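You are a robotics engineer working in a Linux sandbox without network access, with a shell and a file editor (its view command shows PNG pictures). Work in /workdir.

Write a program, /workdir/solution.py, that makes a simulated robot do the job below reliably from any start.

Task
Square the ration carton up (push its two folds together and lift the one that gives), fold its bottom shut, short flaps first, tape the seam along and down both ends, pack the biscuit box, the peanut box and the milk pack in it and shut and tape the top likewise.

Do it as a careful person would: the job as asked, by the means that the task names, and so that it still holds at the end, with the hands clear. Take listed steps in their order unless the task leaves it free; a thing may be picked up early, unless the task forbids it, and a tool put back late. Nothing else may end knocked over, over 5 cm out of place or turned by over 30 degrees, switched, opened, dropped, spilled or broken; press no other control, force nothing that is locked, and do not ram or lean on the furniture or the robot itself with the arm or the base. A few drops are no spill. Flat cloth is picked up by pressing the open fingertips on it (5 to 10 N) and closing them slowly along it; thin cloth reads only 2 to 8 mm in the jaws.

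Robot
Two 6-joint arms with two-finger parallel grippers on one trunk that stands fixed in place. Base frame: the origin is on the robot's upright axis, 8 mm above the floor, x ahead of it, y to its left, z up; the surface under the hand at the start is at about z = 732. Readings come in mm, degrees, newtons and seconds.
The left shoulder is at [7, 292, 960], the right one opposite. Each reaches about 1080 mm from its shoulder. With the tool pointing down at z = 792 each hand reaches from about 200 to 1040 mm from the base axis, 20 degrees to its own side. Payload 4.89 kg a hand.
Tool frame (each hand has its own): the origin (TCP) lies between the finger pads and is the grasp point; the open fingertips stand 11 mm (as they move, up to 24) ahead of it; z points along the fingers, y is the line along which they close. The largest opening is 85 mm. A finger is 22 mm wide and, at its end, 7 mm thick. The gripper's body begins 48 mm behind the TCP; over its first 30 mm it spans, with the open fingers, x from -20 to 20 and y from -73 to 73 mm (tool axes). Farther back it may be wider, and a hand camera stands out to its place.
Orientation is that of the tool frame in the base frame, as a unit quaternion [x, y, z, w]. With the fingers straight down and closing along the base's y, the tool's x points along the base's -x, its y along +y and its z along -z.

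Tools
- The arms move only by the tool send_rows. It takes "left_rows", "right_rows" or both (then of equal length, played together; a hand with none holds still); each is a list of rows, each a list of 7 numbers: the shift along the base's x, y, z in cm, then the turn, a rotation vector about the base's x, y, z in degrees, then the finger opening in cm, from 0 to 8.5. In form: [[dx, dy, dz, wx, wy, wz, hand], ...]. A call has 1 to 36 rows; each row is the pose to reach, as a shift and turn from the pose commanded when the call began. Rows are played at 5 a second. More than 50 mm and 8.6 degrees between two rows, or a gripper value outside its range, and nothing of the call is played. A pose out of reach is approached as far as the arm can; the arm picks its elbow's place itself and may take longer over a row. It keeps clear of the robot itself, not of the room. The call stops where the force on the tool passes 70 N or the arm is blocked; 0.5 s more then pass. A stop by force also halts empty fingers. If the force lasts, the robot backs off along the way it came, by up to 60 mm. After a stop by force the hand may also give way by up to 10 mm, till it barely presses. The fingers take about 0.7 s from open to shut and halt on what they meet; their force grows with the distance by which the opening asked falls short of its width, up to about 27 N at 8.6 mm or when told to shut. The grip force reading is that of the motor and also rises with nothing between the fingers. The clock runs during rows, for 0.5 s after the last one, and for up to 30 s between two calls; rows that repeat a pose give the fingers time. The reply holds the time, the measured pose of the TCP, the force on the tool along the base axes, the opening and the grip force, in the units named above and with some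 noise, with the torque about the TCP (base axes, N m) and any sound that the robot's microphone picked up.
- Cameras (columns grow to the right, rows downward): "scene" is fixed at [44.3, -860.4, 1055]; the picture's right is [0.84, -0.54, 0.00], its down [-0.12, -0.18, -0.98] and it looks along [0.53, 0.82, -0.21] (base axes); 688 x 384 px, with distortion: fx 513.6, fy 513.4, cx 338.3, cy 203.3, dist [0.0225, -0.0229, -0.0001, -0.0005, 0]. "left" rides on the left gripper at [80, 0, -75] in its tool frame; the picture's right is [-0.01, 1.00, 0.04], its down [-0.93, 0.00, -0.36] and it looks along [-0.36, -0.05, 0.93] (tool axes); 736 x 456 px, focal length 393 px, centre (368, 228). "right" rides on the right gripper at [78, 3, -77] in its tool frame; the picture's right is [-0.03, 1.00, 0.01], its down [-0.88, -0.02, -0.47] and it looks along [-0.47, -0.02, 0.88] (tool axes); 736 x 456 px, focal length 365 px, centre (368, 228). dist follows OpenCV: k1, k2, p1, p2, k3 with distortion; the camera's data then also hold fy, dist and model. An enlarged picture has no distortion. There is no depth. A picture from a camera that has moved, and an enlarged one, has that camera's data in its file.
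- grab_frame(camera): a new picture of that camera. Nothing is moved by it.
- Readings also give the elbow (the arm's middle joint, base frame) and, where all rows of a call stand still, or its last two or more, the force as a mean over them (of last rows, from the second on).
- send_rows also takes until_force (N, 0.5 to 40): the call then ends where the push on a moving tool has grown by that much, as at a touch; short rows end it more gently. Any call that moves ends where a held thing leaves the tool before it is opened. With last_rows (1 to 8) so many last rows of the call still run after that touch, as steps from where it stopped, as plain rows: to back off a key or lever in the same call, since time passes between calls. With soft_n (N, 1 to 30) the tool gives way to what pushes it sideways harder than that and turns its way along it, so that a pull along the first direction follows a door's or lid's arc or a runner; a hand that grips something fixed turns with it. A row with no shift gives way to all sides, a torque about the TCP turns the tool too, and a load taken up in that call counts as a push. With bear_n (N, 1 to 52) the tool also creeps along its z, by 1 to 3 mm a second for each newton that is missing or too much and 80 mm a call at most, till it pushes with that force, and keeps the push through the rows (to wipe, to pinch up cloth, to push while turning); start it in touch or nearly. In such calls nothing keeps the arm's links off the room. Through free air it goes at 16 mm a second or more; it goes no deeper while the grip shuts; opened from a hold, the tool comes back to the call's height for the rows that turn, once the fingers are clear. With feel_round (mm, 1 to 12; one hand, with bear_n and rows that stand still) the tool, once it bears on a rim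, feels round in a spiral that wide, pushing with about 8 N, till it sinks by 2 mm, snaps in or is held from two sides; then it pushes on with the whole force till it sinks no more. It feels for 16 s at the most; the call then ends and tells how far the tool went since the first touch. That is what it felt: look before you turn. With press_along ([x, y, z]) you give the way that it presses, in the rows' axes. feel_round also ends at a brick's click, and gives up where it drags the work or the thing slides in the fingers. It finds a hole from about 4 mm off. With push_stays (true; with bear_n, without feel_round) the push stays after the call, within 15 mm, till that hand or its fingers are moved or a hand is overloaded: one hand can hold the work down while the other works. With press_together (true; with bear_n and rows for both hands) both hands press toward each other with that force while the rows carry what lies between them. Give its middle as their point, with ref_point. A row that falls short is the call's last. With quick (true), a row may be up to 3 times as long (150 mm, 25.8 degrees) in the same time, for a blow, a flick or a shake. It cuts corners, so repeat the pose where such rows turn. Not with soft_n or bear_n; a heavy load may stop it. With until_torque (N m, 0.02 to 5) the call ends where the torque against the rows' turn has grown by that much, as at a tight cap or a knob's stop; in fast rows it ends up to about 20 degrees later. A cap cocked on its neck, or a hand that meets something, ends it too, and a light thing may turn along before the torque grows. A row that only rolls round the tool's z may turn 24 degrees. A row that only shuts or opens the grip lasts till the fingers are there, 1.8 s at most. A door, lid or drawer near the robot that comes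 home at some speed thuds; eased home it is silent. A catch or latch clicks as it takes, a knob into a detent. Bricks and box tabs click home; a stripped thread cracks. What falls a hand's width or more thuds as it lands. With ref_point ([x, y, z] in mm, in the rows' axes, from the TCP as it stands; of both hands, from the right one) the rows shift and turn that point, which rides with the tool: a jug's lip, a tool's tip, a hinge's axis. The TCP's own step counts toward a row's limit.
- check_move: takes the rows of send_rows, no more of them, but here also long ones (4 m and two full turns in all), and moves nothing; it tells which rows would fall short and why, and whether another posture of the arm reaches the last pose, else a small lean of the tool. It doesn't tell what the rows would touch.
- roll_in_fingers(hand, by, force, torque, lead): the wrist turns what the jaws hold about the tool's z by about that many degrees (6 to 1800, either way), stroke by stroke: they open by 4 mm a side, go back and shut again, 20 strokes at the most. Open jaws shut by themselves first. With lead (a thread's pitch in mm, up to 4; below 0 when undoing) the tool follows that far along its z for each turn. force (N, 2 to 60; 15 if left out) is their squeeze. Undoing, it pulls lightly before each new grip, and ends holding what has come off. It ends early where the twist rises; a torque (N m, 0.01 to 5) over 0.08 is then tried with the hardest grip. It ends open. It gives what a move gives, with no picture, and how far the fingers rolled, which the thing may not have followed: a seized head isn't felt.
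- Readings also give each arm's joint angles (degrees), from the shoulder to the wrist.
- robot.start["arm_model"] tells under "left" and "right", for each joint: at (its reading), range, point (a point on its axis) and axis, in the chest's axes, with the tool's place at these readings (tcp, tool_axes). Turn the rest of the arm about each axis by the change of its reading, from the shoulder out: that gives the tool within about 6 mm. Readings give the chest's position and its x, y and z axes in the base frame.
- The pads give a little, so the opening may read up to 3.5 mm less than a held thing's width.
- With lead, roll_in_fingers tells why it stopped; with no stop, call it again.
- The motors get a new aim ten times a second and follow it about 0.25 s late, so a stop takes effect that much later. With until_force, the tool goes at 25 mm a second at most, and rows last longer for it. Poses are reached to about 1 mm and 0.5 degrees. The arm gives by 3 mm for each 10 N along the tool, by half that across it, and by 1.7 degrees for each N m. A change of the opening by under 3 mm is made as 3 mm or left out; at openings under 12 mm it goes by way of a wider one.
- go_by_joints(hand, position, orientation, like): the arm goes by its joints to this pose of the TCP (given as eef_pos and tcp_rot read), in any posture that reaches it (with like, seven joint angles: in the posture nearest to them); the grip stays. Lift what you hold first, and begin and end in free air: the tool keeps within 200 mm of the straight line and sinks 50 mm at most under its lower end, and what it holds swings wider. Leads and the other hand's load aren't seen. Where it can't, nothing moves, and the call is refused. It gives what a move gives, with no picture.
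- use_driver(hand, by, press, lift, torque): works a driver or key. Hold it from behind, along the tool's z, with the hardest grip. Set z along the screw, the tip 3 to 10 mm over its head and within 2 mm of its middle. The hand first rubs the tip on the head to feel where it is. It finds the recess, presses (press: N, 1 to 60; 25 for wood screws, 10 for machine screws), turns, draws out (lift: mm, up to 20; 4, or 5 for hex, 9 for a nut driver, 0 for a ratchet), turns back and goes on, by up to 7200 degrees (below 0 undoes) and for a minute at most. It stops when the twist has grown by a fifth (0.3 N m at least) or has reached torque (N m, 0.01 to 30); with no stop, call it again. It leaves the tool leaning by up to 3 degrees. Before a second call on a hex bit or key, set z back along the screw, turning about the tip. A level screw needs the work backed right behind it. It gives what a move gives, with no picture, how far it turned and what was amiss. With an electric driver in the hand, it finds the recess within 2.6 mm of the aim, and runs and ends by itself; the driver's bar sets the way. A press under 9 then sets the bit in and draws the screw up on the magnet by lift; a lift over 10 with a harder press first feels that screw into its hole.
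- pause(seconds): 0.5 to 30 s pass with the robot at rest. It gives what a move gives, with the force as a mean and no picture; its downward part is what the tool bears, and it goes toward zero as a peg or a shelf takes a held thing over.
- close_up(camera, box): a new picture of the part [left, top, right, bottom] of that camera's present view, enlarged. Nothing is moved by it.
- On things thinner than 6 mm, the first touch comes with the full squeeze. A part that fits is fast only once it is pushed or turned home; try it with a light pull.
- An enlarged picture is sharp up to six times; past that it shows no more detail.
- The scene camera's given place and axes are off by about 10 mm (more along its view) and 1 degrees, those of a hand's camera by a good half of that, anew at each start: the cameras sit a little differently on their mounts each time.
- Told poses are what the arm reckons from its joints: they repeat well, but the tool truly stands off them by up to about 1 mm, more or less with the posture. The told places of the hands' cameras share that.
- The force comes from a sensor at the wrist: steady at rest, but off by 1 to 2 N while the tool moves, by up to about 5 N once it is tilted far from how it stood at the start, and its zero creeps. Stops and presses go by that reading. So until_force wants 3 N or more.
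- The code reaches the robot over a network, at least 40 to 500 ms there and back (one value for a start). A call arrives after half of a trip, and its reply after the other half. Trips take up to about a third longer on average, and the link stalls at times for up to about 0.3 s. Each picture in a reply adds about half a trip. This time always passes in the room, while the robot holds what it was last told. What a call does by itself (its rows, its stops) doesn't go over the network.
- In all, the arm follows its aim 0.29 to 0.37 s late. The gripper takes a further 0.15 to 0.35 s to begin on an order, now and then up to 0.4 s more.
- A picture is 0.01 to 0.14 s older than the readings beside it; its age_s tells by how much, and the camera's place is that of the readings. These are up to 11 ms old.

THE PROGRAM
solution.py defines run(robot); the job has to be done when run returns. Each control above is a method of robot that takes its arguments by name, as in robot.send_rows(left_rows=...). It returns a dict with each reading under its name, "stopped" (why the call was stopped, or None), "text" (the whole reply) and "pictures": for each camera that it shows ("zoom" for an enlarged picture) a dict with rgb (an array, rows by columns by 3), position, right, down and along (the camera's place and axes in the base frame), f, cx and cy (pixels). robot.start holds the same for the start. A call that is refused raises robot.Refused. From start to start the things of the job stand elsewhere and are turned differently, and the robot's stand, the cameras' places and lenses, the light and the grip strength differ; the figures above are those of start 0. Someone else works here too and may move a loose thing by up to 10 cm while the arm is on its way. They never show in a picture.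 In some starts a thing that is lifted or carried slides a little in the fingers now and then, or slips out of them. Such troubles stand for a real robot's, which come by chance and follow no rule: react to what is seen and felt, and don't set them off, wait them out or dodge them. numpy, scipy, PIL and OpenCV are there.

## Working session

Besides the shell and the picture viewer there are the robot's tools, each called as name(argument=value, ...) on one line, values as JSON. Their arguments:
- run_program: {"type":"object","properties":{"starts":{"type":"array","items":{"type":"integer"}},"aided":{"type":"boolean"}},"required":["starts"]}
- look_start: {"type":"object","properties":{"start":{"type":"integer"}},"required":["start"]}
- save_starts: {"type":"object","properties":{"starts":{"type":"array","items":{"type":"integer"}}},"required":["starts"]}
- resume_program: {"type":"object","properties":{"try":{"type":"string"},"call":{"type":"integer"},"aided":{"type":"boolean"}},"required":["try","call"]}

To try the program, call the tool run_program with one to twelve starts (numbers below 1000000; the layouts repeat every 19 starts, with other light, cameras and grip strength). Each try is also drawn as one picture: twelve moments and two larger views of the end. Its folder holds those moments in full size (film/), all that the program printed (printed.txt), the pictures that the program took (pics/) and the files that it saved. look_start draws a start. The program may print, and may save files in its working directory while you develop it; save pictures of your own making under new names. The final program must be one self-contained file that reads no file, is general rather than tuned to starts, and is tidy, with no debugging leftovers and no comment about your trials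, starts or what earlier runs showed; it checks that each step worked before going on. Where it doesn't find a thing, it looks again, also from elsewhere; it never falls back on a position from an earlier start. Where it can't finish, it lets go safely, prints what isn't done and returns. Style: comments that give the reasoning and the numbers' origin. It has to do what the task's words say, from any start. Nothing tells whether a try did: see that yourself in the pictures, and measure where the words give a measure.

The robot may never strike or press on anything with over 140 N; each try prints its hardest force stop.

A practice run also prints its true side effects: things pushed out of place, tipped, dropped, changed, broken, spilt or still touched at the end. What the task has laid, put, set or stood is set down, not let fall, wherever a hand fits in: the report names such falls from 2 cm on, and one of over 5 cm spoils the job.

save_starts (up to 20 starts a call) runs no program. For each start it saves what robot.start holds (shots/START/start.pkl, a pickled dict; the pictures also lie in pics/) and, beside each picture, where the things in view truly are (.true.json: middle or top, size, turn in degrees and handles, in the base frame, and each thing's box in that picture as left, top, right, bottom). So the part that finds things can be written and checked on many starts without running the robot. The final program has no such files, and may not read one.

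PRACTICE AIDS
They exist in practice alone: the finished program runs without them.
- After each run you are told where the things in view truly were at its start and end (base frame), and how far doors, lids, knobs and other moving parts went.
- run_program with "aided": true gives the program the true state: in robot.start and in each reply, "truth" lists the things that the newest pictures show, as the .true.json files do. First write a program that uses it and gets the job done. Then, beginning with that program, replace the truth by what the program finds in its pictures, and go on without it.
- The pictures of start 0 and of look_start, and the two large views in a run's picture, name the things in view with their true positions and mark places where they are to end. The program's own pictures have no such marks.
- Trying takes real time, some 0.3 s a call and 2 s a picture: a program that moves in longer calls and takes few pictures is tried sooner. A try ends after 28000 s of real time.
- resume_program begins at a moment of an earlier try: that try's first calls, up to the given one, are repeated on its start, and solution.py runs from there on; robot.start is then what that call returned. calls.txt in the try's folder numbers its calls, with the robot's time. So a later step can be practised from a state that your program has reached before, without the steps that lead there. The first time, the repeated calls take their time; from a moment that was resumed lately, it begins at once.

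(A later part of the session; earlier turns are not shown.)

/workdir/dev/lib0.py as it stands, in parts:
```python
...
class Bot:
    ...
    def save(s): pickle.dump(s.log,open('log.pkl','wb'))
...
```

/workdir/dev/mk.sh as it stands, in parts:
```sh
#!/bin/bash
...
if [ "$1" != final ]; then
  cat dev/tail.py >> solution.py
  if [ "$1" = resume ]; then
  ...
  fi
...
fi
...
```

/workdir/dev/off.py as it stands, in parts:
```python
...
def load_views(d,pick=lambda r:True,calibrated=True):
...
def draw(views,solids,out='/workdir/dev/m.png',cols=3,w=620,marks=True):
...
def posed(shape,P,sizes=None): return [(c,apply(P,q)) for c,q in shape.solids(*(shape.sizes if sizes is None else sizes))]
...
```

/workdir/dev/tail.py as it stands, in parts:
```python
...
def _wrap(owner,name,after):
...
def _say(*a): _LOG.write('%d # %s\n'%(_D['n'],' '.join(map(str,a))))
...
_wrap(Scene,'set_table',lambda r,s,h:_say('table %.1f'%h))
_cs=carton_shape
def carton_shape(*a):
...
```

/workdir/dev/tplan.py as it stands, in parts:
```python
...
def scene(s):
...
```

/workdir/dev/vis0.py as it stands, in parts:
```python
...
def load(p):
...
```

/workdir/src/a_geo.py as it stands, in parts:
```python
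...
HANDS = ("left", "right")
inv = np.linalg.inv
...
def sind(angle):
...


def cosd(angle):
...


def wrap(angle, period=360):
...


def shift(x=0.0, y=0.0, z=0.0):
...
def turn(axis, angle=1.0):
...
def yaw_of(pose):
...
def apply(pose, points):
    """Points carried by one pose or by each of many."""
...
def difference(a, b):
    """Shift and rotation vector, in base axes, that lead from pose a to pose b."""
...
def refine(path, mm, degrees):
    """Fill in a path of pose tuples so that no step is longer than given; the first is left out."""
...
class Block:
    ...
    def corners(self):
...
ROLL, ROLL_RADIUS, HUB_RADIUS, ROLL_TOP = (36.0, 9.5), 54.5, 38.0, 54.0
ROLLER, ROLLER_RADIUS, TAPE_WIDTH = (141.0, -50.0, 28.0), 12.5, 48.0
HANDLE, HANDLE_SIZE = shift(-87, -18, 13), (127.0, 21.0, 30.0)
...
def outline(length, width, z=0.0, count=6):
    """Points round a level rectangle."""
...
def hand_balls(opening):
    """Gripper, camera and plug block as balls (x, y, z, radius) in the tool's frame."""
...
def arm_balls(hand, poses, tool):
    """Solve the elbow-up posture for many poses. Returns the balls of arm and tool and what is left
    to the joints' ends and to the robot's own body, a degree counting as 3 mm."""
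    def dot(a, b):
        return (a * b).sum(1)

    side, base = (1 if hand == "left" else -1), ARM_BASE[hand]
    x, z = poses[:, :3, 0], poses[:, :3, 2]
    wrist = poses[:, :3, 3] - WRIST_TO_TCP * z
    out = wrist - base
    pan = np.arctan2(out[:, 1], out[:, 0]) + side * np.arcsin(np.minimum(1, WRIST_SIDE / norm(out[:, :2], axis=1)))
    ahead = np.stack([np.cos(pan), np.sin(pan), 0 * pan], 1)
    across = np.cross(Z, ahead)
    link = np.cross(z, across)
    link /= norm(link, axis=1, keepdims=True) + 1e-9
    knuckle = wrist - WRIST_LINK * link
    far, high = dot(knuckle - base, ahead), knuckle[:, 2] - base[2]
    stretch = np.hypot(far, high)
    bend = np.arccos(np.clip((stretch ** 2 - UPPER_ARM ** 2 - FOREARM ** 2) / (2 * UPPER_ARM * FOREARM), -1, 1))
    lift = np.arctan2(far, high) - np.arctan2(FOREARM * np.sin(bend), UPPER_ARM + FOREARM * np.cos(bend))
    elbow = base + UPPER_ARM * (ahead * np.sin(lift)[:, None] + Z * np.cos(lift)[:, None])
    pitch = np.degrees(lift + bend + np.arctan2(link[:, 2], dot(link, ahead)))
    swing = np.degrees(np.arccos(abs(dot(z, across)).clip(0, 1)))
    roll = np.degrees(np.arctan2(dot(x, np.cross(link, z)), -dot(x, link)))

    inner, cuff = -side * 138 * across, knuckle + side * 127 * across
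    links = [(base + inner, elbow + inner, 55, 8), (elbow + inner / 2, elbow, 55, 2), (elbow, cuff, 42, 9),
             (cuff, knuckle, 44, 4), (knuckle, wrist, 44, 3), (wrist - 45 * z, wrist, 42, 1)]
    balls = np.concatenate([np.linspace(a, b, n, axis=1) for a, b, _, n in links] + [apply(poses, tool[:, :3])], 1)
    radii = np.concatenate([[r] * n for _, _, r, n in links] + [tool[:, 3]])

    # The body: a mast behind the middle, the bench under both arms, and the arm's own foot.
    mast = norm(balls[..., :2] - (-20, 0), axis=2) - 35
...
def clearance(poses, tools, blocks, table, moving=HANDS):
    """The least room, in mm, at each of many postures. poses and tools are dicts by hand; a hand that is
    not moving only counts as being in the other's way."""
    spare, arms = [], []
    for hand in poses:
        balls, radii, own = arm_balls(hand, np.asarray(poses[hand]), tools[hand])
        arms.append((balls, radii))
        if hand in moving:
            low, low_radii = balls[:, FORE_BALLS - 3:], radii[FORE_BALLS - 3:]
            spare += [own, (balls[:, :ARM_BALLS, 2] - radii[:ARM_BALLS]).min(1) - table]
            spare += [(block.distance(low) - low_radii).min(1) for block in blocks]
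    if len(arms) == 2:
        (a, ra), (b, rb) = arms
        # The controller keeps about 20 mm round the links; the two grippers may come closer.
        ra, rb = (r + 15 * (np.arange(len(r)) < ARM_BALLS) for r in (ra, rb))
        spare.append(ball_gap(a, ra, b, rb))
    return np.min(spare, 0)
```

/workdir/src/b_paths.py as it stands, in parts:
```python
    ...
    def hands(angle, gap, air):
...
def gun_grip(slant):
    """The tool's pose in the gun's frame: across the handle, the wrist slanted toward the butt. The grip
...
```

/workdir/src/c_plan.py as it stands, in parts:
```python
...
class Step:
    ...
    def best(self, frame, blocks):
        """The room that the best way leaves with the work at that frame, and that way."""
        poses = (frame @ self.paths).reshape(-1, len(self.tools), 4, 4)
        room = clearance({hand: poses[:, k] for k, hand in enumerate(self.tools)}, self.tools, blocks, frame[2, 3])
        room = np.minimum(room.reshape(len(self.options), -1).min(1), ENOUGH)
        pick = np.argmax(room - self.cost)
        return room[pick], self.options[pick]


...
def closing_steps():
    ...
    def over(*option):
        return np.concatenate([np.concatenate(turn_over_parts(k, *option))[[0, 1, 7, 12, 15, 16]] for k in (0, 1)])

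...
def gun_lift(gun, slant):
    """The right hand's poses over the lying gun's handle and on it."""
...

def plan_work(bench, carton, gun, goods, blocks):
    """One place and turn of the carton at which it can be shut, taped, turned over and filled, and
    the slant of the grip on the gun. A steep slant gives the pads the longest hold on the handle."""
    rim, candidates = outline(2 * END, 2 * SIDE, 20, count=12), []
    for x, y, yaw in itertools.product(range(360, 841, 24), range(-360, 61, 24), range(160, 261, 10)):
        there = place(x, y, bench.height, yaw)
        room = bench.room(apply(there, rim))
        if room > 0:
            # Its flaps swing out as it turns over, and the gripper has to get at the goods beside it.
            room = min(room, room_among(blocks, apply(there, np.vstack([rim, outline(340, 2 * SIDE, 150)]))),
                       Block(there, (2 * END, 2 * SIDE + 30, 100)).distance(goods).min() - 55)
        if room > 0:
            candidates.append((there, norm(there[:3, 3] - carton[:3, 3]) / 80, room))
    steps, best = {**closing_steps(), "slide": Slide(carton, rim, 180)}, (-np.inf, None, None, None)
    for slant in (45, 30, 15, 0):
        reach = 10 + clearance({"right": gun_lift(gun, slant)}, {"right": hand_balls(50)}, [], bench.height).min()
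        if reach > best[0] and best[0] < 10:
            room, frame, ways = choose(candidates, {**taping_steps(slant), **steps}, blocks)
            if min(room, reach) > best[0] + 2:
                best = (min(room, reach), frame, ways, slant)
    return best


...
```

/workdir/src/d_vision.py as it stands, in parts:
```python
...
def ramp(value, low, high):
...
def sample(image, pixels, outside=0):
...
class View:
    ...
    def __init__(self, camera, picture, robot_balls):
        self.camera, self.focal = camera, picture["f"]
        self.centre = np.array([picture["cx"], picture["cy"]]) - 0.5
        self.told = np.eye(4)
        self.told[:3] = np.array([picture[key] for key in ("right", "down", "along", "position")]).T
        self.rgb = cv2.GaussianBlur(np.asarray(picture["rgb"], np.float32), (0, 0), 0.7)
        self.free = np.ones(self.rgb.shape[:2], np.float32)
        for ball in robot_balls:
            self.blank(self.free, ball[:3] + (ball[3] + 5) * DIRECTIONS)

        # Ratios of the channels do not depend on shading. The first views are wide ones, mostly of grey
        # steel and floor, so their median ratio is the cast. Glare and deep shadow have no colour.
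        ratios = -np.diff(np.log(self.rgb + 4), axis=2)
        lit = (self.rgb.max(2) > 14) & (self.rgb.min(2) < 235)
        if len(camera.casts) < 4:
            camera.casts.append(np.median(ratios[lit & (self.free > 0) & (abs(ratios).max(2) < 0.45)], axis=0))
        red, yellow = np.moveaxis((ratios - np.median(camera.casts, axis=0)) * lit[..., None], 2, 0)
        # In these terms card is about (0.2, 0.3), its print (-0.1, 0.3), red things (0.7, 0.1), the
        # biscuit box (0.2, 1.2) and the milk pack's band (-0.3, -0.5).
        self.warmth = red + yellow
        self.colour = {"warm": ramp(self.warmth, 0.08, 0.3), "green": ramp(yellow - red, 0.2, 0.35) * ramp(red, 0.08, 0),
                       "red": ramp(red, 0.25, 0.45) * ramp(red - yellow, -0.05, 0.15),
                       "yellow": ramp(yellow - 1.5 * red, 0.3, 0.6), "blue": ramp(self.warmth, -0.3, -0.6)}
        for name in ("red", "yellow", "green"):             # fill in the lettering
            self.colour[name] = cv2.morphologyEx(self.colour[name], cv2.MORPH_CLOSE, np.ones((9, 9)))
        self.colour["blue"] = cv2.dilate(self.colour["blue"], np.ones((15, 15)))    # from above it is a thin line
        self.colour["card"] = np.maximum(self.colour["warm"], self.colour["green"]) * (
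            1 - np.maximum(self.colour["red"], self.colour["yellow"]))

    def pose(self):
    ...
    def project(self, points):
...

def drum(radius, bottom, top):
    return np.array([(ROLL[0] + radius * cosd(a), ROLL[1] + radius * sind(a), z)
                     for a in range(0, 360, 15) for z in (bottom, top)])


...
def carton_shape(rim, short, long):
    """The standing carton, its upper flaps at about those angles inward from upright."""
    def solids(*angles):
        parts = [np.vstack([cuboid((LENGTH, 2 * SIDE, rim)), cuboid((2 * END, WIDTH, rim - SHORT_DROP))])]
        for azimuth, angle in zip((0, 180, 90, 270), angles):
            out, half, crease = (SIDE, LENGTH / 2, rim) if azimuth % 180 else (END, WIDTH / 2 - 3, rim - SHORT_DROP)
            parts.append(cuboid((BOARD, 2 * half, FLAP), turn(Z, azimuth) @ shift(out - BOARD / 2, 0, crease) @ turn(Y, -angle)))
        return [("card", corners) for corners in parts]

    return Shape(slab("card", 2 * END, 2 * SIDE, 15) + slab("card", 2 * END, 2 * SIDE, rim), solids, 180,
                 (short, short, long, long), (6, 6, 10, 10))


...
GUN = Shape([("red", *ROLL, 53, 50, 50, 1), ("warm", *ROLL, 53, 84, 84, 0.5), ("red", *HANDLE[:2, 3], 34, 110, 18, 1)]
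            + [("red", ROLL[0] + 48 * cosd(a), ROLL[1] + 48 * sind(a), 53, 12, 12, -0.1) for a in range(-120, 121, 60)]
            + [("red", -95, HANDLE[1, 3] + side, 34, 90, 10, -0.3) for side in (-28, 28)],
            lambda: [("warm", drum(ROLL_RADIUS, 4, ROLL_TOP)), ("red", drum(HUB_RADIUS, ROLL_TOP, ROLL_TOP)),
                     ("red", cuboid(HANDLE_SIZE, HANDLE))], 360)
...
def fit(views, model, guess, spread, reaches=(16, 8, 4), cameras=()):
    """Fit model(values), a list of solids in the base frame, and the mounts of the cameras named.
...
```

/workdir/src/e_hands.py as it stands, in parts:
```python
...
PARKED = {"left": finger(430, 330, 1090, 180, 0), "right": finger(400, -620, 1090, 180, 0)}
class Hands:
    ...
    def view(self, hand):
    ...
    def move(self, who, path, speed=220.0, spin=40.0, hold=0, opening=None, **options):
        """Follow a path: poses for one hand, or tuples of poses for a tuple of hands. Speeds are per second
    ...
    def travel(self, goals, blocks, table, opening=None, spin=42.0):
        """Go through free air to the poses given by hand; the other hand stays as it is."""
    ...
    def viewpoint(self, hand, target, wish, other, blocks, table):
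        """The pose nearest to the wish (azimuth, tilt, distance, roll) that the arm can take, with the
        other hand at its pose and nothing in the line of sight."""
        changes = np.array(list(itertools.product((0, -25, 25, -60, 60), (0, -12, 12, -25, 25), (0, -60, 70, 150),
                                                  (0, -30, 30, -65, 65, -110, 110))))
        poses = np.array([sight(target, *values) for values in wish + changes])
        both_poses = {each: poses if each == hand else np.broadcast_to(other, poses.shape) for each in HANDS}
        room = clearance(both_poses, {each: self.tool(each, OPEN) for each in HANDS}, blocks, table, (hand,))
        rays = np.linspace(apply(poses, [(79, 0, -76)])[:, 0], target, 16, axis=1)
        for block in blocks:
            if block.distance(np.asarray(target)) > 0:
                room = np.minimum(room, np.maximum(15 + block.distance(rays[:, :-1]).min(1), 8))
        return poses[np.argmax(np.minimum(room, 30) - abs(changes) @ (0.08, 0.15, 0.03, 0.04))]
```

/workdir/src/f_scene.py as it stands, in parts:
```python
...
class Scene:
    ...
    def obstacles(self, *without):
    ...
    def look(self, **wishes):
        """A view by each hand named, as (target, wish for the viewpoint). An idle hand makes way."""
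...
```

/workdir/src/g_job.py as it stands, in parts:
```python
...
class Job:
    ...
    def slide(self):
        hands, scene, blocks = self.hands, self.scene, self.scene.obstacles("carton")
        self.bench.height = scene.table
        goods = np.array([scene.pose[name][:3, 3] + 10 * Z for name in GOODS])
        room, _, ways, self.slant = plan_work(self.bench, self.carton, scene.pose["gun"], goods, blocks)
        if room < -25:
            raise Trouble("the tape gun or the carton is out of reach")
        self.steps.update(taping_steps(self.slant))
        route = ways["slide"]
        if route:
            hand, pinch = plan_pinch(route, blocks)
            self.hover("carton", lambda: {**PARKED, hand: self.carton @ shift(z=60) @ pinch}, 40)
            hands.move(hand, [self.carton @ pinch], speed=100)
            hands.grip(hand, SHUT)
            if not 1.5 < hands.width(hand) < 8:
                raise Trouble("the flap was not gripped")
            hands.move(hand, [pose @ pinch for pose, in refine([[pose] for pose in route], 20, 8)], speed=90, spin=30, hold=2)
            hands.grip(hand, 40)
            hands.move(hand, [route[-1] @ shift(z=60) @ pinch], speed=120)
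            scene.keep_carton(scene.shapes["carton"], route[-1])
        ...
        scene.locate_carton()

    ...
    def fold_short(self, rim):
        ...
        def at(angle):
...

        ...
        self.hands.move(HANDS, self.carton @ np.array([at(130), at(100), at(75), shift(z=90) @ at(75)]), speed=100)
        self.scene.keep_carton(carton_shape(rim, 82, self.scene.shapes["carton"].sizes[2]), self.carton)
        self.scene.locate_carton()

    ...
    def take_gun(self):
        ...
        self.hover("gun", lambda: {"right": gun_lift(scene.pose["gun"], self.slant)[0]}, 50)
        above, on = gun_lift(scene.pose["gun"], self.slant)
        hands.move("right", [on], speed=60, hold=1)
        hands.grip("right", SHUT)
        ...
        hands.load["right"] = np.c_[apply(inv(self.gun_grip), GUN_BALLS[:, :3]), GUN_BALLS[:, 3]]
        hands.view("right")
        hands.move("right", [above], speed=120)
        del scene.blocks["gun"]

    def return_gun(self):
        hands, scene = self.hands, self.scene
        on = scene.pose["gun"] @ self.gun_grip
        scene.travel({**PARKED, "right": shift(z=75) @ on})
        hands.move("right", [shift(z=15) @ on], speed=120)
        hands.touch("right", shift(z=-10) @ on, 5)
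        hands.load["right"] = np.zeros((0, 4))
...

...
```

View /workdir/dev/m.png

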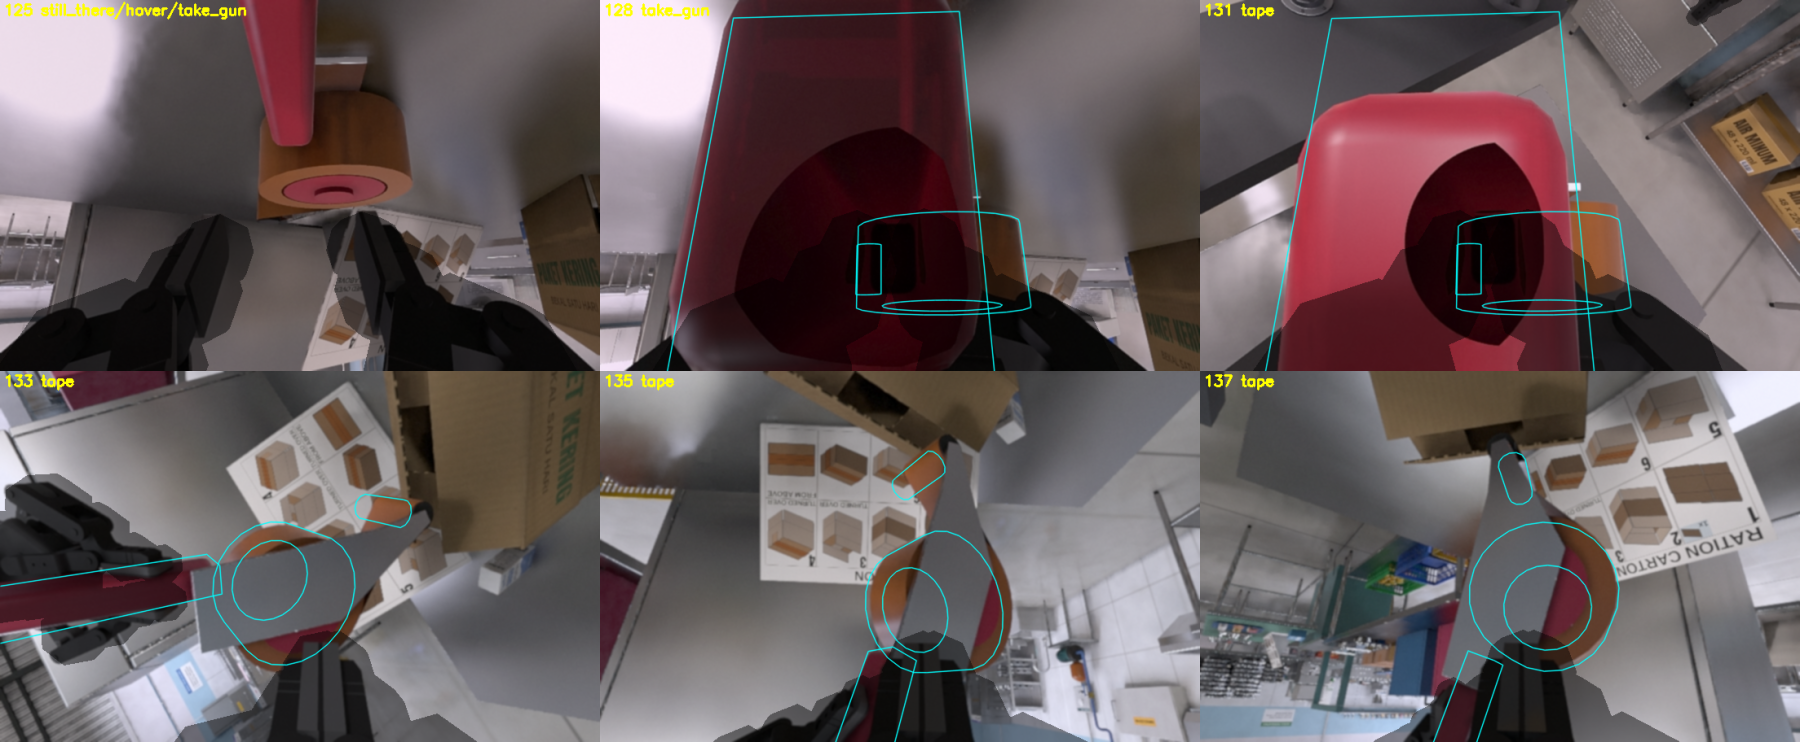

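```bash
cd /workdir && export OMP_NUM_THREADS=1; python3 - <<'EOF'
exec(open('/workdir/dev/off.py').read())
def ry(v,P):
    r=-np.diff(np.log(v.rgb+4),axis=2)-np.median(v.camera.casts,axis=0); px=v.project(P)[None]
    ok=sample(v.free,px)[0]>0.9
    if ok.sum()<2: return '-'
    return '%s/%d'%(np.round(np.median(sample(r.astype(np.float32),px)[0][ok],0),2),np.median(sample(v.rgb,px)[0][ok].max(1)))
for s in (0,3,5,8,12,16):
    d='runs/027_start%d'%s; D=pickle.load(open(d+'/views.pkl','rb')); cams,V=load_views(d)
    G=D['pose']['gun']; C=D['pose']['carton']
    ring=apply(G,[(33+47*cosd(a),9+47*sind(a),54) for a in range(0,360,20)]); card=apply(C,outline(100,180,8))
    print(s,[ (v.r['hand'][0],ry(v,ring),ry(v,card)) for v in V[:18] if ry(v,ring)!='-' and ry(v,card)!='-'][:5])
cams,V=load_views('runs/030_start0',lambda r:133<=r['n']<=171)
ims=[]
for v in V[:6]:
    r=-np.diff(np.log(v.rgb+4),axis=2)-np.median(v.camera.casts,axis=0)
    ims.append(np.hstack([cv2.resize(v.rgb,(460,285)),cv2.resize(cv2.applyColorMap((255*ramp(v.warmth,0,1.5)).astype(np.uint8),cv2.COLORMAP_JET)[...,::-1],(460,285))]))
Image.fromarray(np.vstack([np.hstack(ims[i:i+2]) for i in(0,2,4)]).astype(np.uint8)).save('dev/m.png')
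EOF
```

```text
0 [('r', '[0.35 0.21]/156', '[0.2  0.37]/96'), ('l', '[0.35 0.15]/143', '[0.22 0.35]/100'), ('l', '[0.5  0.39]/121', '[0.22 0.35]/93'), ('r', '[0.49 0.54]/139', '[0.21 0.37]/104'), ('l', '[0.55 0.45]/106', '[0.23 0.36]/69')]
3 [('r', '[0.26 0.38]/101', '[0.23 0.27]/75'), ('l', '[0.24 0.35]/113', '[0.21 0.29]/79'), ('r', '[0.26 0.36]/122', '[0.22 0.26]/87'), ('r', '[0.38 0.85]/97', '[0.23 0.26]/88'), ('l', '[0.33 0.83]/81', '[0.2  0.28]/67')]
5 [('r', '[0.28 0.64]/152', '[0.23 0.24]/106'), ('l', '[0.31 0.77]/121', '[0.24 0.26]/101'), ('r', '[0.35 1.33]/128', '[0.22 0.23]/118'), ('l', '[0.37 1.2 ]/112', '[0.24 0.26]/94'), ('l', '[0.32 0.8 ]/121', '[0.26 0.28]/59')]
8 [('r', '[0.18 0.3 ]/189', '[0.22 0.42]/133'), ('l', '[0.19 0.29]/159', '[0.21 0.4 ]/105'), ('r', '[0.28 0.66]/179', '[0.22 0.42]/141'), ('l', '[0.3  0.84]/128', '[0.2 0.4]/104'), ('r', '[0.12 0.14]/218', '[0.23 0.42]/140')]
12 [('l', '[0.19 0.26]/103', '[0.18 0.44]/79'), ('r', '[0.26 0.61]/78', '[0.16 0.39]/68'), ('l', '[0.2 0.3]/122', '[0.18 0.42]/92'), ('r', '[0.25 0.44]/95', '[0.16 0.37]/77'), ('l', '[0.3  0.58]/106', '[0.18 0.43]/92')]
16 [('r', '[0.25 0.29]/175', '[0.21 0.38]/79'), ('l', '[0.25 0.38]/156', '[0.2  0.38]/100'), ('r', '[0.4  0.98]/150', '[0.21 0.37]/97'), ('l', '[0.37 0.87]/137', '[0.19 0.37]/79'), ('r', '[0.27 0.33]/162', '[0.19 0.39]/69')]
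```

View /workdir/dev/m.png

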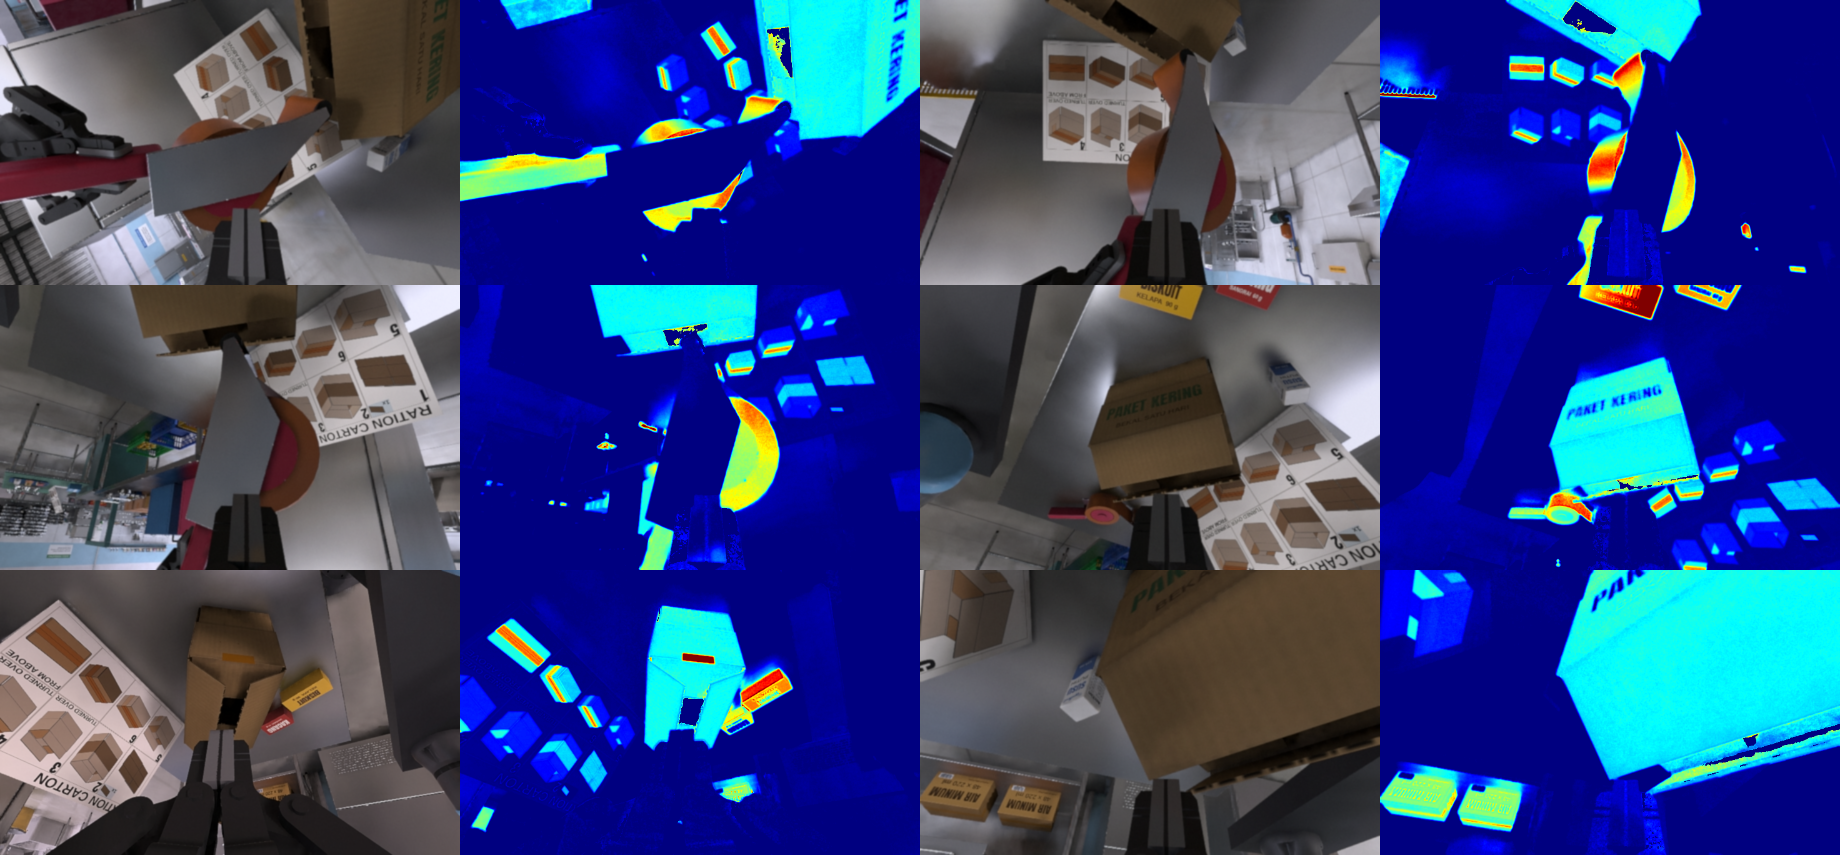

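```bash
cd /workdir && export OMP_NUM_THREADS=1; ls runs/030_start0/film; python3 - <<'EOF'
exec(open('/workdir/dev/off.py').read())
cams,V=load_views('runs/030_start0',lambda r:164<=r['n']<=167)
F=sorted(glob.glob('runs/030_start0/film/*'))
a=cv2.resize(V[2].rgb[40:290,270:490],None,fx=2.4,fy=2.4); b=cv2.resize(V[1].rgb,(968,600)); c=np.array(Image.open(F[11]).convert('RGB')); print(c.shape)
c=cv2.resize(c[100:300,200:340],(420,600))
Image.fromarray(np.hstack([a,b,c]).astype(np.uint8)).save('dev/m.png')
EOF
```

```text
00_0s.png
01_21s.png
02_48s.png
03_67s.png
04_87s.png
05_106s.png
06_138s.png
07_169s.png
08_210s.png
09_250s.png
10_313s.png
11_356s.png
(400, 640, 3)
```

View /workdir/dev/m.png

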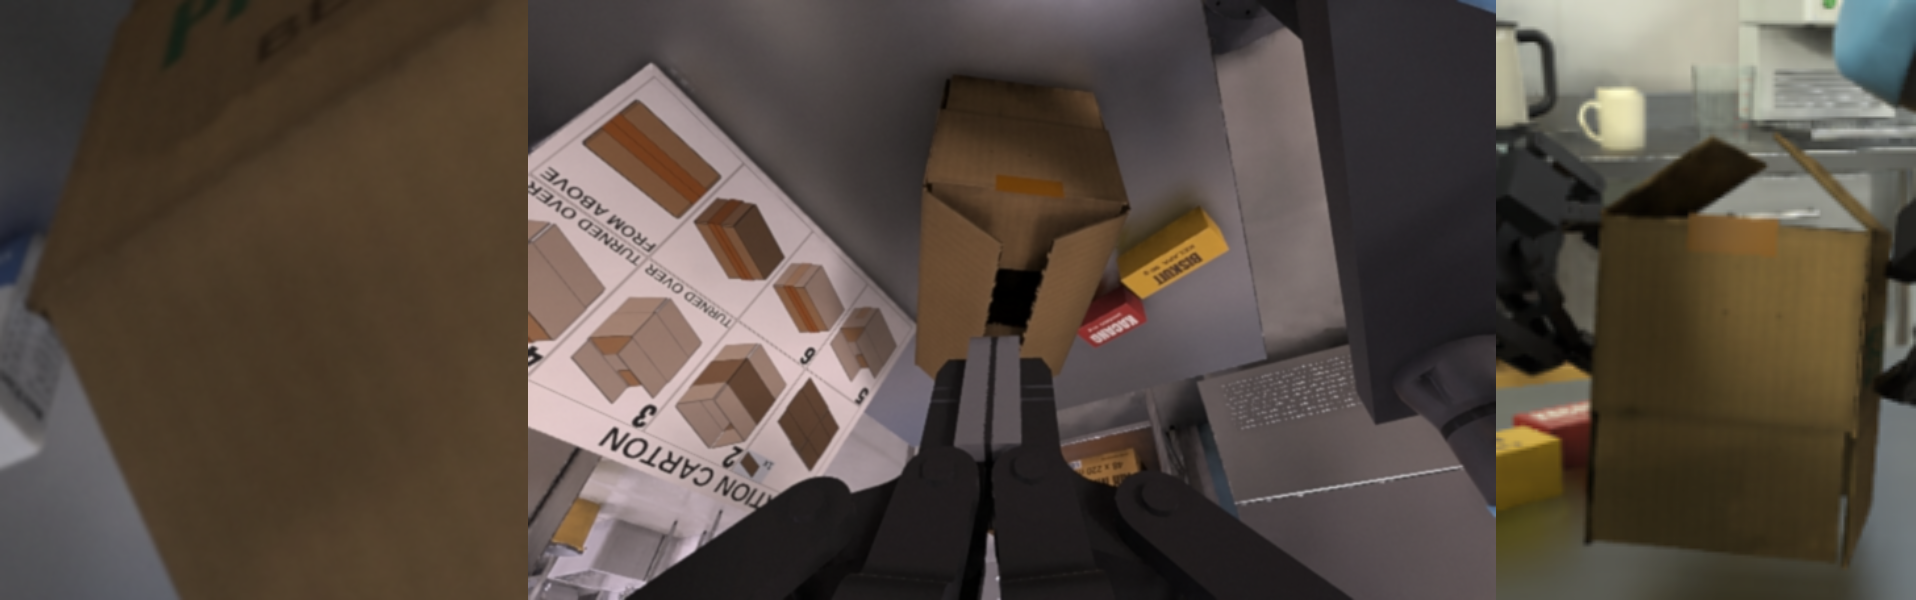

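```bash
cd /workdir && export OMP_NUM_THREADS=1; python3 - <<'EOF'
import re
p='src/d_vision.py'; s=open(p).read()
s=s.replace('''# biscuit box (0.2, 1.2) and the milk pack's band (-0.3, -0.5).''','''# biscuit box (0.2, 1.2), tape (0.4, 0.8) and the milk pack's band (-0.3, -0.5).''')
s=s.replace('''"blue": ramp(self.warmth, -0.3, -0.6)}''','''"blue": ramp(self.warmth, -0.3, -0.6),
                       "tape": ramp(self.warmth, 0.65, 0.9)}''')
s=s.replace('''def drum(radius, bottom, top):
    return np.array([(ROLL[0] + radius * cosd(a), ROLL[1] + radius * sind(a), z)''','''def drum(radius, bottom, top, centre=ROLL):
    return np.array([(centre[0] + radius * cosd(a), centre[1] + radius * sind(a), z)''')
s=s.rstrip()+'''


def fit_held_gun(views, tool, grip):
    """The grip as it is now, and its support. The gun can pivot between the pads and slide along them."""
    solids = GUN.solids()[::2] + [("tape", drum(ROLLER_RADIUS, ROLLER[2] - TAPE_WIDTH / 2, ROLLER[2] + TAPE_WIDTH / 2, ROLLER))]

    def gun(values):
        return shift(*values[:3]) @ shift(z=12) @ turn(values[3:]) @ shift(z=-12) @ inv(grip)

    def model(values):
        return [(colour, apply(tool @ gun(values), corners)) for colour, corners in solids]

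    values, support = max((fit(views, model, (0, 0, 0, 0, pivot, 0), (2, 0.7, 2, 0.3, 5, 0.3), (12, 6, 4))
                           for pivot in (0, 5, 10, 16)), key=lambda result: result[1])
    return inv(gun(values)), support


'''
open(p,'w').write(s)
EOF
python3 - <<'EOF'
exec(open('/workdir/dev/off.py').read())
cams,V=load_views('runs/030_start0',lambda r:133<=r['n']<=137)
T=V[0].r['poses']['right']; g=gun_grip(45)
for sub in ([0],[1],[0,1],[0,1,2]):
    G,s=fit_held_gun([V[i] for i in sub],T,g); print(sub,np.round(apply(g@inv(G),[ROLLER])-ROLLER,1),np.round(difference(np.eye(4),g@inv(G))[1],1),round(s,2))
draw(V,[posed(GUN,T@inv(G))[::2]+[('tape',apply(T@inv(G),drum(12.5,4,52,ROLLER)))]],cols=2,w=900)
EOF
```

```text
[0] [[ -2.7   0.4 -24. ]] [-0.1  7.3  0.1] 0.35
[1] [[ -2.4  -2.7 -21.1]] [ 0.   6.1 -0.6] 0.56
[0, 1] [[ -1.5  -0.9 -21.8]] [ 0.   7.  -0.2] 0.39
[0, 1, 2] [[ -1.6  -1.8 -22.5]] [ 0.   6.9 -0.3] 0.41
```

View /workdir/dev/m.png

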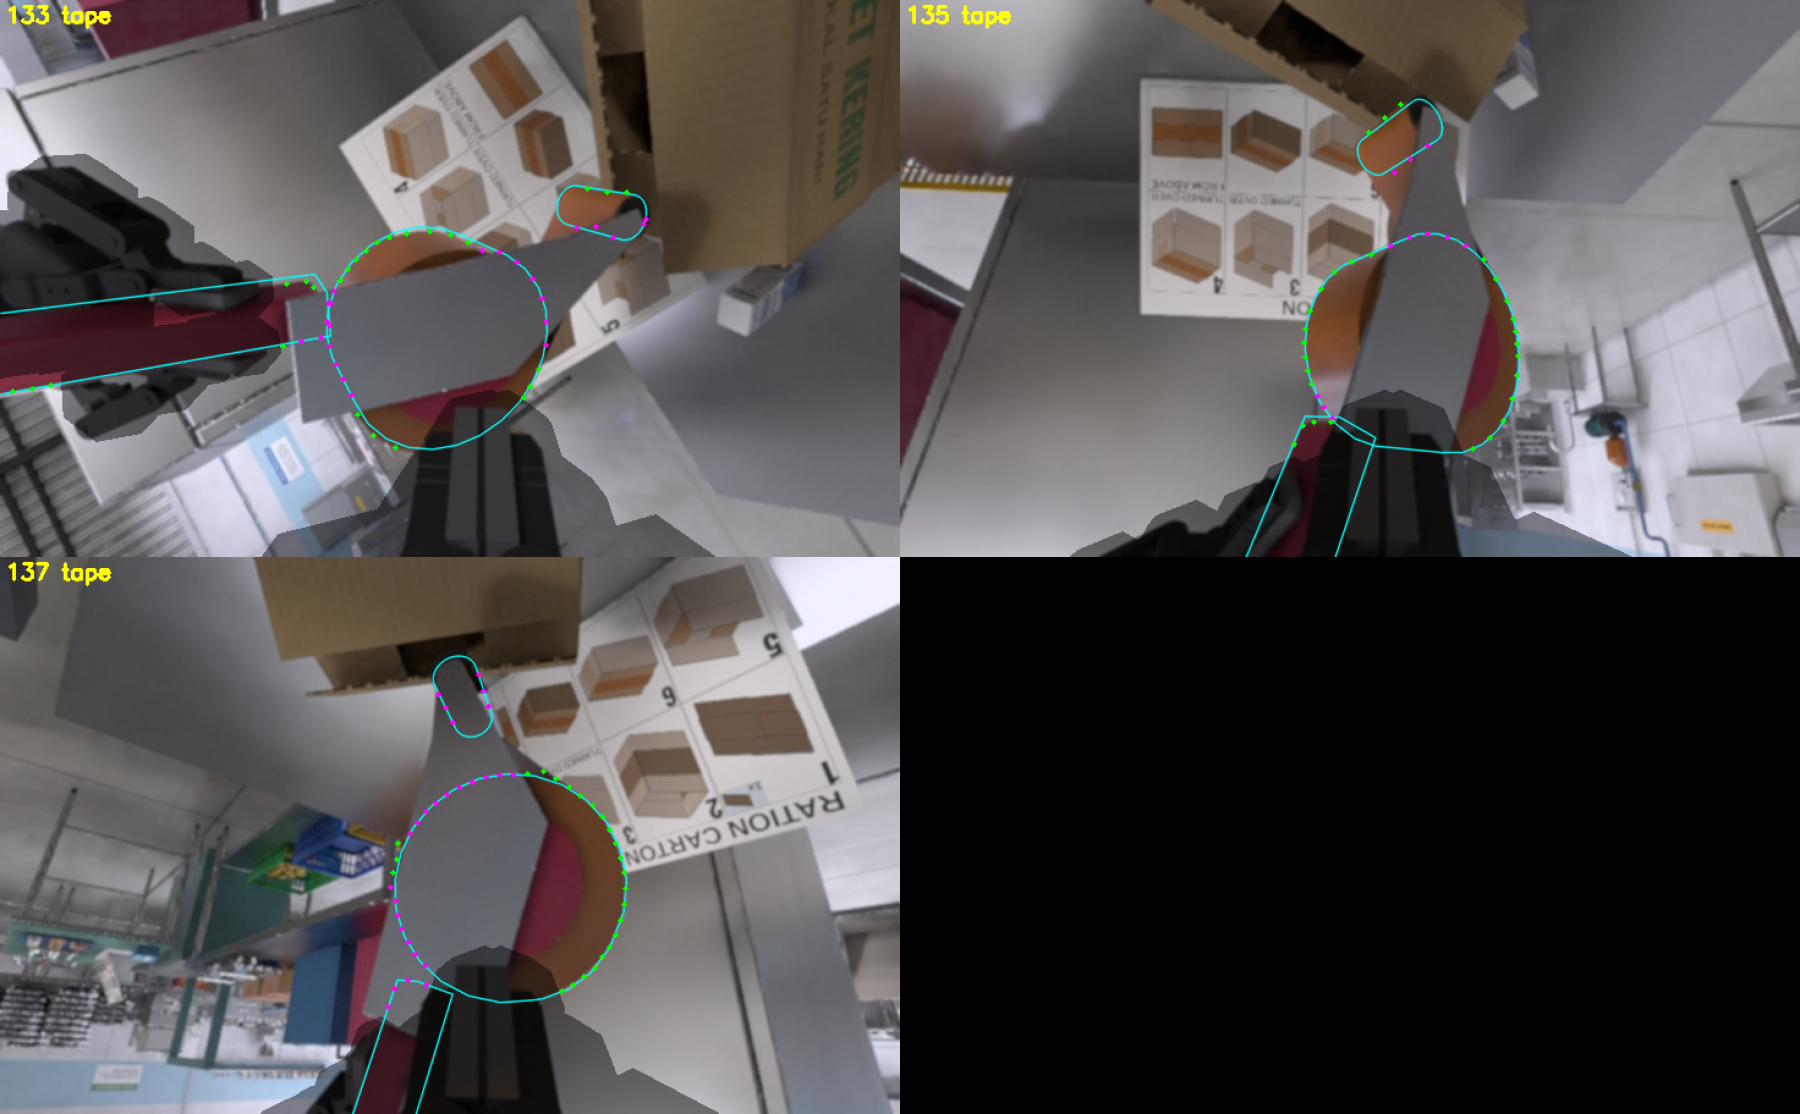

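```bash
cd /workdir && python3 - <<'EOF'
import re
def sub(p,*pairs):
    s=open(p).read()
    for a,b in zip(pairs[::2],pairs[1::2]):
        assert s.count(a)==1,(p,a,s.count(a)); s=s.replace(a,b)
    open(p,'w').write(s)
open('dev/ed.py','w').write('''def sub(p,*pairs):
    p='/workdir/'+p; s=open(p).read()
    for a,b in zip(pairs[::2],pairs[1::2]):
        assert s.count(a)==1,(p,a,s.count(a)); s=s.replace(a,b)
    open(p,'w').write(s)
def between(p,a,b,new):
    p='/workdir/'+p; s=open(p).read(); assert s.count(a)==1,(a,s.count(a)); i=s.index(a); j=s.index(b,i+len(a)) if b else len(s)
    open(p,'w').write(s[:i]+new+s[j:])
''')
exec(open('dev/ed.py').read())
sub('src/a_geo.py',
'''    """Solve the elbow-up posture for many poses. Returns the balls of arm and tool and what is left
    to the joints' ends and to the robot's own body, a degree counting as 3 mm."""''',
'''    """Solve the elbow-up posture along one path or several. Returns, for one pose after the other, the balls of
    arm and tool and what is left to the joints' ends and to the robot's own body, a degree counting as 3 mm."""''',
'''    x, z = poses[:, :3, 0], poses[:, :3, 2]
''','''    length, poses = poses.shape[-3], poses.reshape(-1, 4, 4)
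    x, z = poses[:, :3, 0], poses[:, :3, 2]
''',
'''    roll = np.degrees(np.arctan2(dot(x, np.cross(link, z)), -dot(x, link)))
''','''    roll = np.degrees(np.unwrap(np.arctan2(dot(x, np.cross(link, z)), -dot(x, link)).reshape(-1, length))).ravel()
''',
'''at each of many postures. poses''','''at each posture of one path or several. poses''',
'''    return np.min(spare, 0)

''','''    return np.min(spare, 0).reshape(np.shape(poses[hand])[:-2])

''')
sub('src/c_plan.py',
'''        poses = (frame @ self.paths).reshape(-1, len(self.tools), 4, 4)
        room = clearance({hand: poses[:, k] for''','''        poses = frame @ self.paths
        room = clearance({hand: poses[:, :, k] for''',
'room.reshape(len(self.options), -1).min(1)','room.min(1)',
'[[0, 1, 7, 12, 15, 16]]','[[0, 1, 4, 7, 10, 12, 15, 16]]',
'''def plan_work(''','''def gun_raising(gun, grip, blocks):
    """The right hand's path that stands the gun on its nose, as steeply as there is room for. Held level
    in the air, the heavy roll would twist the handle between the pads."""
    nose = shift(ROLLER[0] + ROLLER_RADIUS)
    path = np.array([gun @ nose @ shift(z=angle / 8) @ turn(Y, angle) @ inv(nose) @ grip for angle in range(0, 81, 8)])
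    room = np.minimum(*clearance({"right": [path, shift(z=40) @ path]}, {"right": hand_balls(HANDLE_SIZE[1])}, blocks, gun[2, 3]))
    count = max(1, np.argmin(np.append(room >= min(room[0], 12), False)))
    return [*path[:count], shift(z=40) @ path[count - 1]]


def plan_work(''')
sub('src/e_hands.py',
'''both_poses = {each: poses if each == hand else np.broadcast_to(other, poses.shape) for each in HANDS}''',
'''both_poses = {each: (poses if each == hand else np.broadcast_to(other, poses.shape))[:, None] for each in HANDS}''',
'''for each in HANDS}, blocks, table, (hand,))
''','''for each in HANDS}, blocks, table, (hand,))[:, 0]
''')
sub('src/d_vision.py',
'''    """The standing carton, its upper flaps at about those angles inward from upright."""
    def solids(*angles):''','''    """The standing carton, about square, its upper flaps at about those angles inward from upright."""
    def solids(corner, *angles):''',
'''        return [("card", corners) for corners in parts]''','''        return [("card", corners + corners[:, 1:2] * cosd(corner) * X) for corners in parts]''',
'(short, short, long, long), (6, 6, 10, 10))','(90, short, short, long, long), (2, 3, 3, 8, 8))')
sub('src/g_job.py','shapes["carton"].sizes[2]','shapes["carton"].sizes[-1]','carton_shape(rim, 82,','carton_shape(rim, 88,',
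'''            hands.move(hand, [pose @ pinch for pose, in refine([[pose] for pose in route], 20, 8)], speed=90, spin=30, hold=2)
''','''            # The table's drag skews the carton; a few fading swings let it spring square again.
            way = np.sign(wrap(yaw_of(route[2]) - yaw_of(route[1])))
            swings = [route[-1] @ turn(Z, way * angle) for angle in (12, -9, 6, -3, 0)]
            hands.move(hand, [pose @ pinch for pose, in refine([[pose] for pose in route + swings], 20, 8)], speed=90, hold=2)
''',
'''        above, on = gun_lift(scene.pose["gun"], self.slant)
        hands.move("right", [on], speed=60, hold=1)''','''        hands.move("right", gun_lift(scene.pose["gun"], self.slant), speed=60, hold=1)''',
'''        hands.view("right")
        hands.move("right", [above], speed=120)
        del scene.blocks["gun"]
''','''        del scene.blocks["gun"]
        hands.move("right", gun_raising(scene.pose["gun"], self.gun_grip, scene.obstacles()), spin=42)
''',
'''        scene.travel({**PARKED, "right": shift(z=75) @ on})
        hands.move("right", [shift(z=15) @ on], speed=120)
''','''        path = shift(z=5) @ np.array(gun_raising(scene.pose["gun"], self.gun_grip, scene.obstacles())[::-1])
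        scene.travel({**PARKED, "right": path[0]})
        hands.move("right", path, speed=120, spin=30)
''',
'''        hands.view("right")
        nose = apply(hands.pose("right") @ inv(self.gun_grip), [(70, -20, 28)])[0]
        for side in (0, -50, -100):
            scene.look(left=(nose, (yaw_of(carton) + side, 65, 280, yaw_of(carton) + side)))
        self.gun_grip = self.gun_grip @ turn(Y, -2.2)
''','''        nose = apply(hands.pose("right") @ inv(self.gun_grip), [(40, -20, 28)])[0]
        views = [scene.look(left=(nose, (yaw_of(carton) + side, 65, 290, yaw_of(carton) + side)))[0] for side in (-45, -5)]
        self.gun_grip, support = fit_held_gun(views, hands.pose("right"), gun_grip(self.slant))
''')
sub('dev/tail.py','''_cs=carton_shape''','''_wrap(globals(),'fit_held_gun',lambda r,v,t,g:_say('held gun',np.round(apply(g@inv(r[0]),[ROLLER])-ROLLER,1),'%.2f'%r[1]))
_wrap(globals(),'gun_raising',lambda r,*a:_say('raising',8*(len(r)-2)))
_cs=carton_shape''')
EOF
export OMP_NUM_THREADS=1; (python3 dev/tplan.py 0 1 2 3 4 5 6 7 8 > /tmp/a.txt 2>&1 &  python3 dev/tplan.py 9 11 12 13 14 15 16 17 18 > /tmp/b.txt 2>&1; wait); cat /tmp/a.txt /tmp/b.txt; dev/mk.sh
```

```text
0 (402,-167,-79) A 30 (487,-226,-100) 2s B 14 (528,-168,-160) 30 20s {'over': 14} pick [35, 35, 24]
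1 (738,-180,-101) A 16 (656,-199,-100) 1s B 15 (696,-168,170) 45 5s {'over': 15} pick [8, -12, 35]
2 (646,-164,-23) A 19 (615,-130,-59) 1s B 21 (672,-120,170) 45 10s {} pick [35, 35, 35]
3 (454,-103,-116) A 22 (535,-156,-100) 2s B 21 (528,-240,-149) 30 20s {} pick [35, 31, 35]
4 (665,-163,-117) A 17 (705,-156,-100) 1s B 20 (696,-168,170) 45 10s {} pick [5, 32, 35]
5 (781,-180,-98) A 30 (679,-180,-80) 2s B 4 (720,-96,170) 45 35s {'over': 5, 'short': 4} pick [-27, 2, 35]
6 (741,-181,-106) A 18 (701,-218,-90) 1s B 7 (720,-168,170) 45 35s {'short': 9} pick [-7, 2, 30]
7 (699,-213,-121) A 35 (619,-207,-70) 1s B 7 (624,-168,160) 45 38s {'over': 7, 'long': 10} pick [35, 15, 11]
8 (331,-156,-62) A 32 (411,-208,-80) 1s B 3 (504,-288,-149) 45 35s {'over': 3, 'short': 4} pick [35, 35, 35]
9 (664,-227,-91) A 32 (658,-171,-70) 1s B 10 (672,-168,170) 45 10s {'tape end': 10} pick [6, 35, 35]
11 (456,-147,-78) A 20 (522,-186,-100) 1s B 14 (504,-120,-149) 45 8s {'over': 16, 'tape end': 14} pick [35, 34, 35]
12 (509,-122,-131) A 24 (428,-114,-59) 1s B 9 (528,-192,-160) 15 26s {'tape start': 15} pick [33, 35, 35]
13 (467,-33,-78) A 31 (505,-35,-110) 1s B 34 (552,-48,170) 45 5s {} pick [35, 35, 35]
14 (406,-149,-90) A 35 (402,-153,-70) 1s B 10 (504,-96,-170) 45 10s {'over': 10, 'tape end': 13} pick [-1, 29, 35]
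15 (643,-154,-92) A 35 (643,-154,-92) 0s B 29 (648,-96,160) 45 4s {} pick [35, -9, 35]
16 (501,-210,-113) A 35 (533,-204,-90) 1s B 14 (528,-96,-160) 45 10s {'over': 14} pick [12, 35, 23]
17 (356,-122,-103) A 34 (396,-124,-70) 1s B 11 (408,-120,-120) 30 20s {'over': 11, 'tape start': 12} pick [35, 0, 33]
18 (635,-167,-94) A 35 (626,-171,-70) 1s B 29 (624,-96,170) 45 6s {} pick [15, 35, 26]
```

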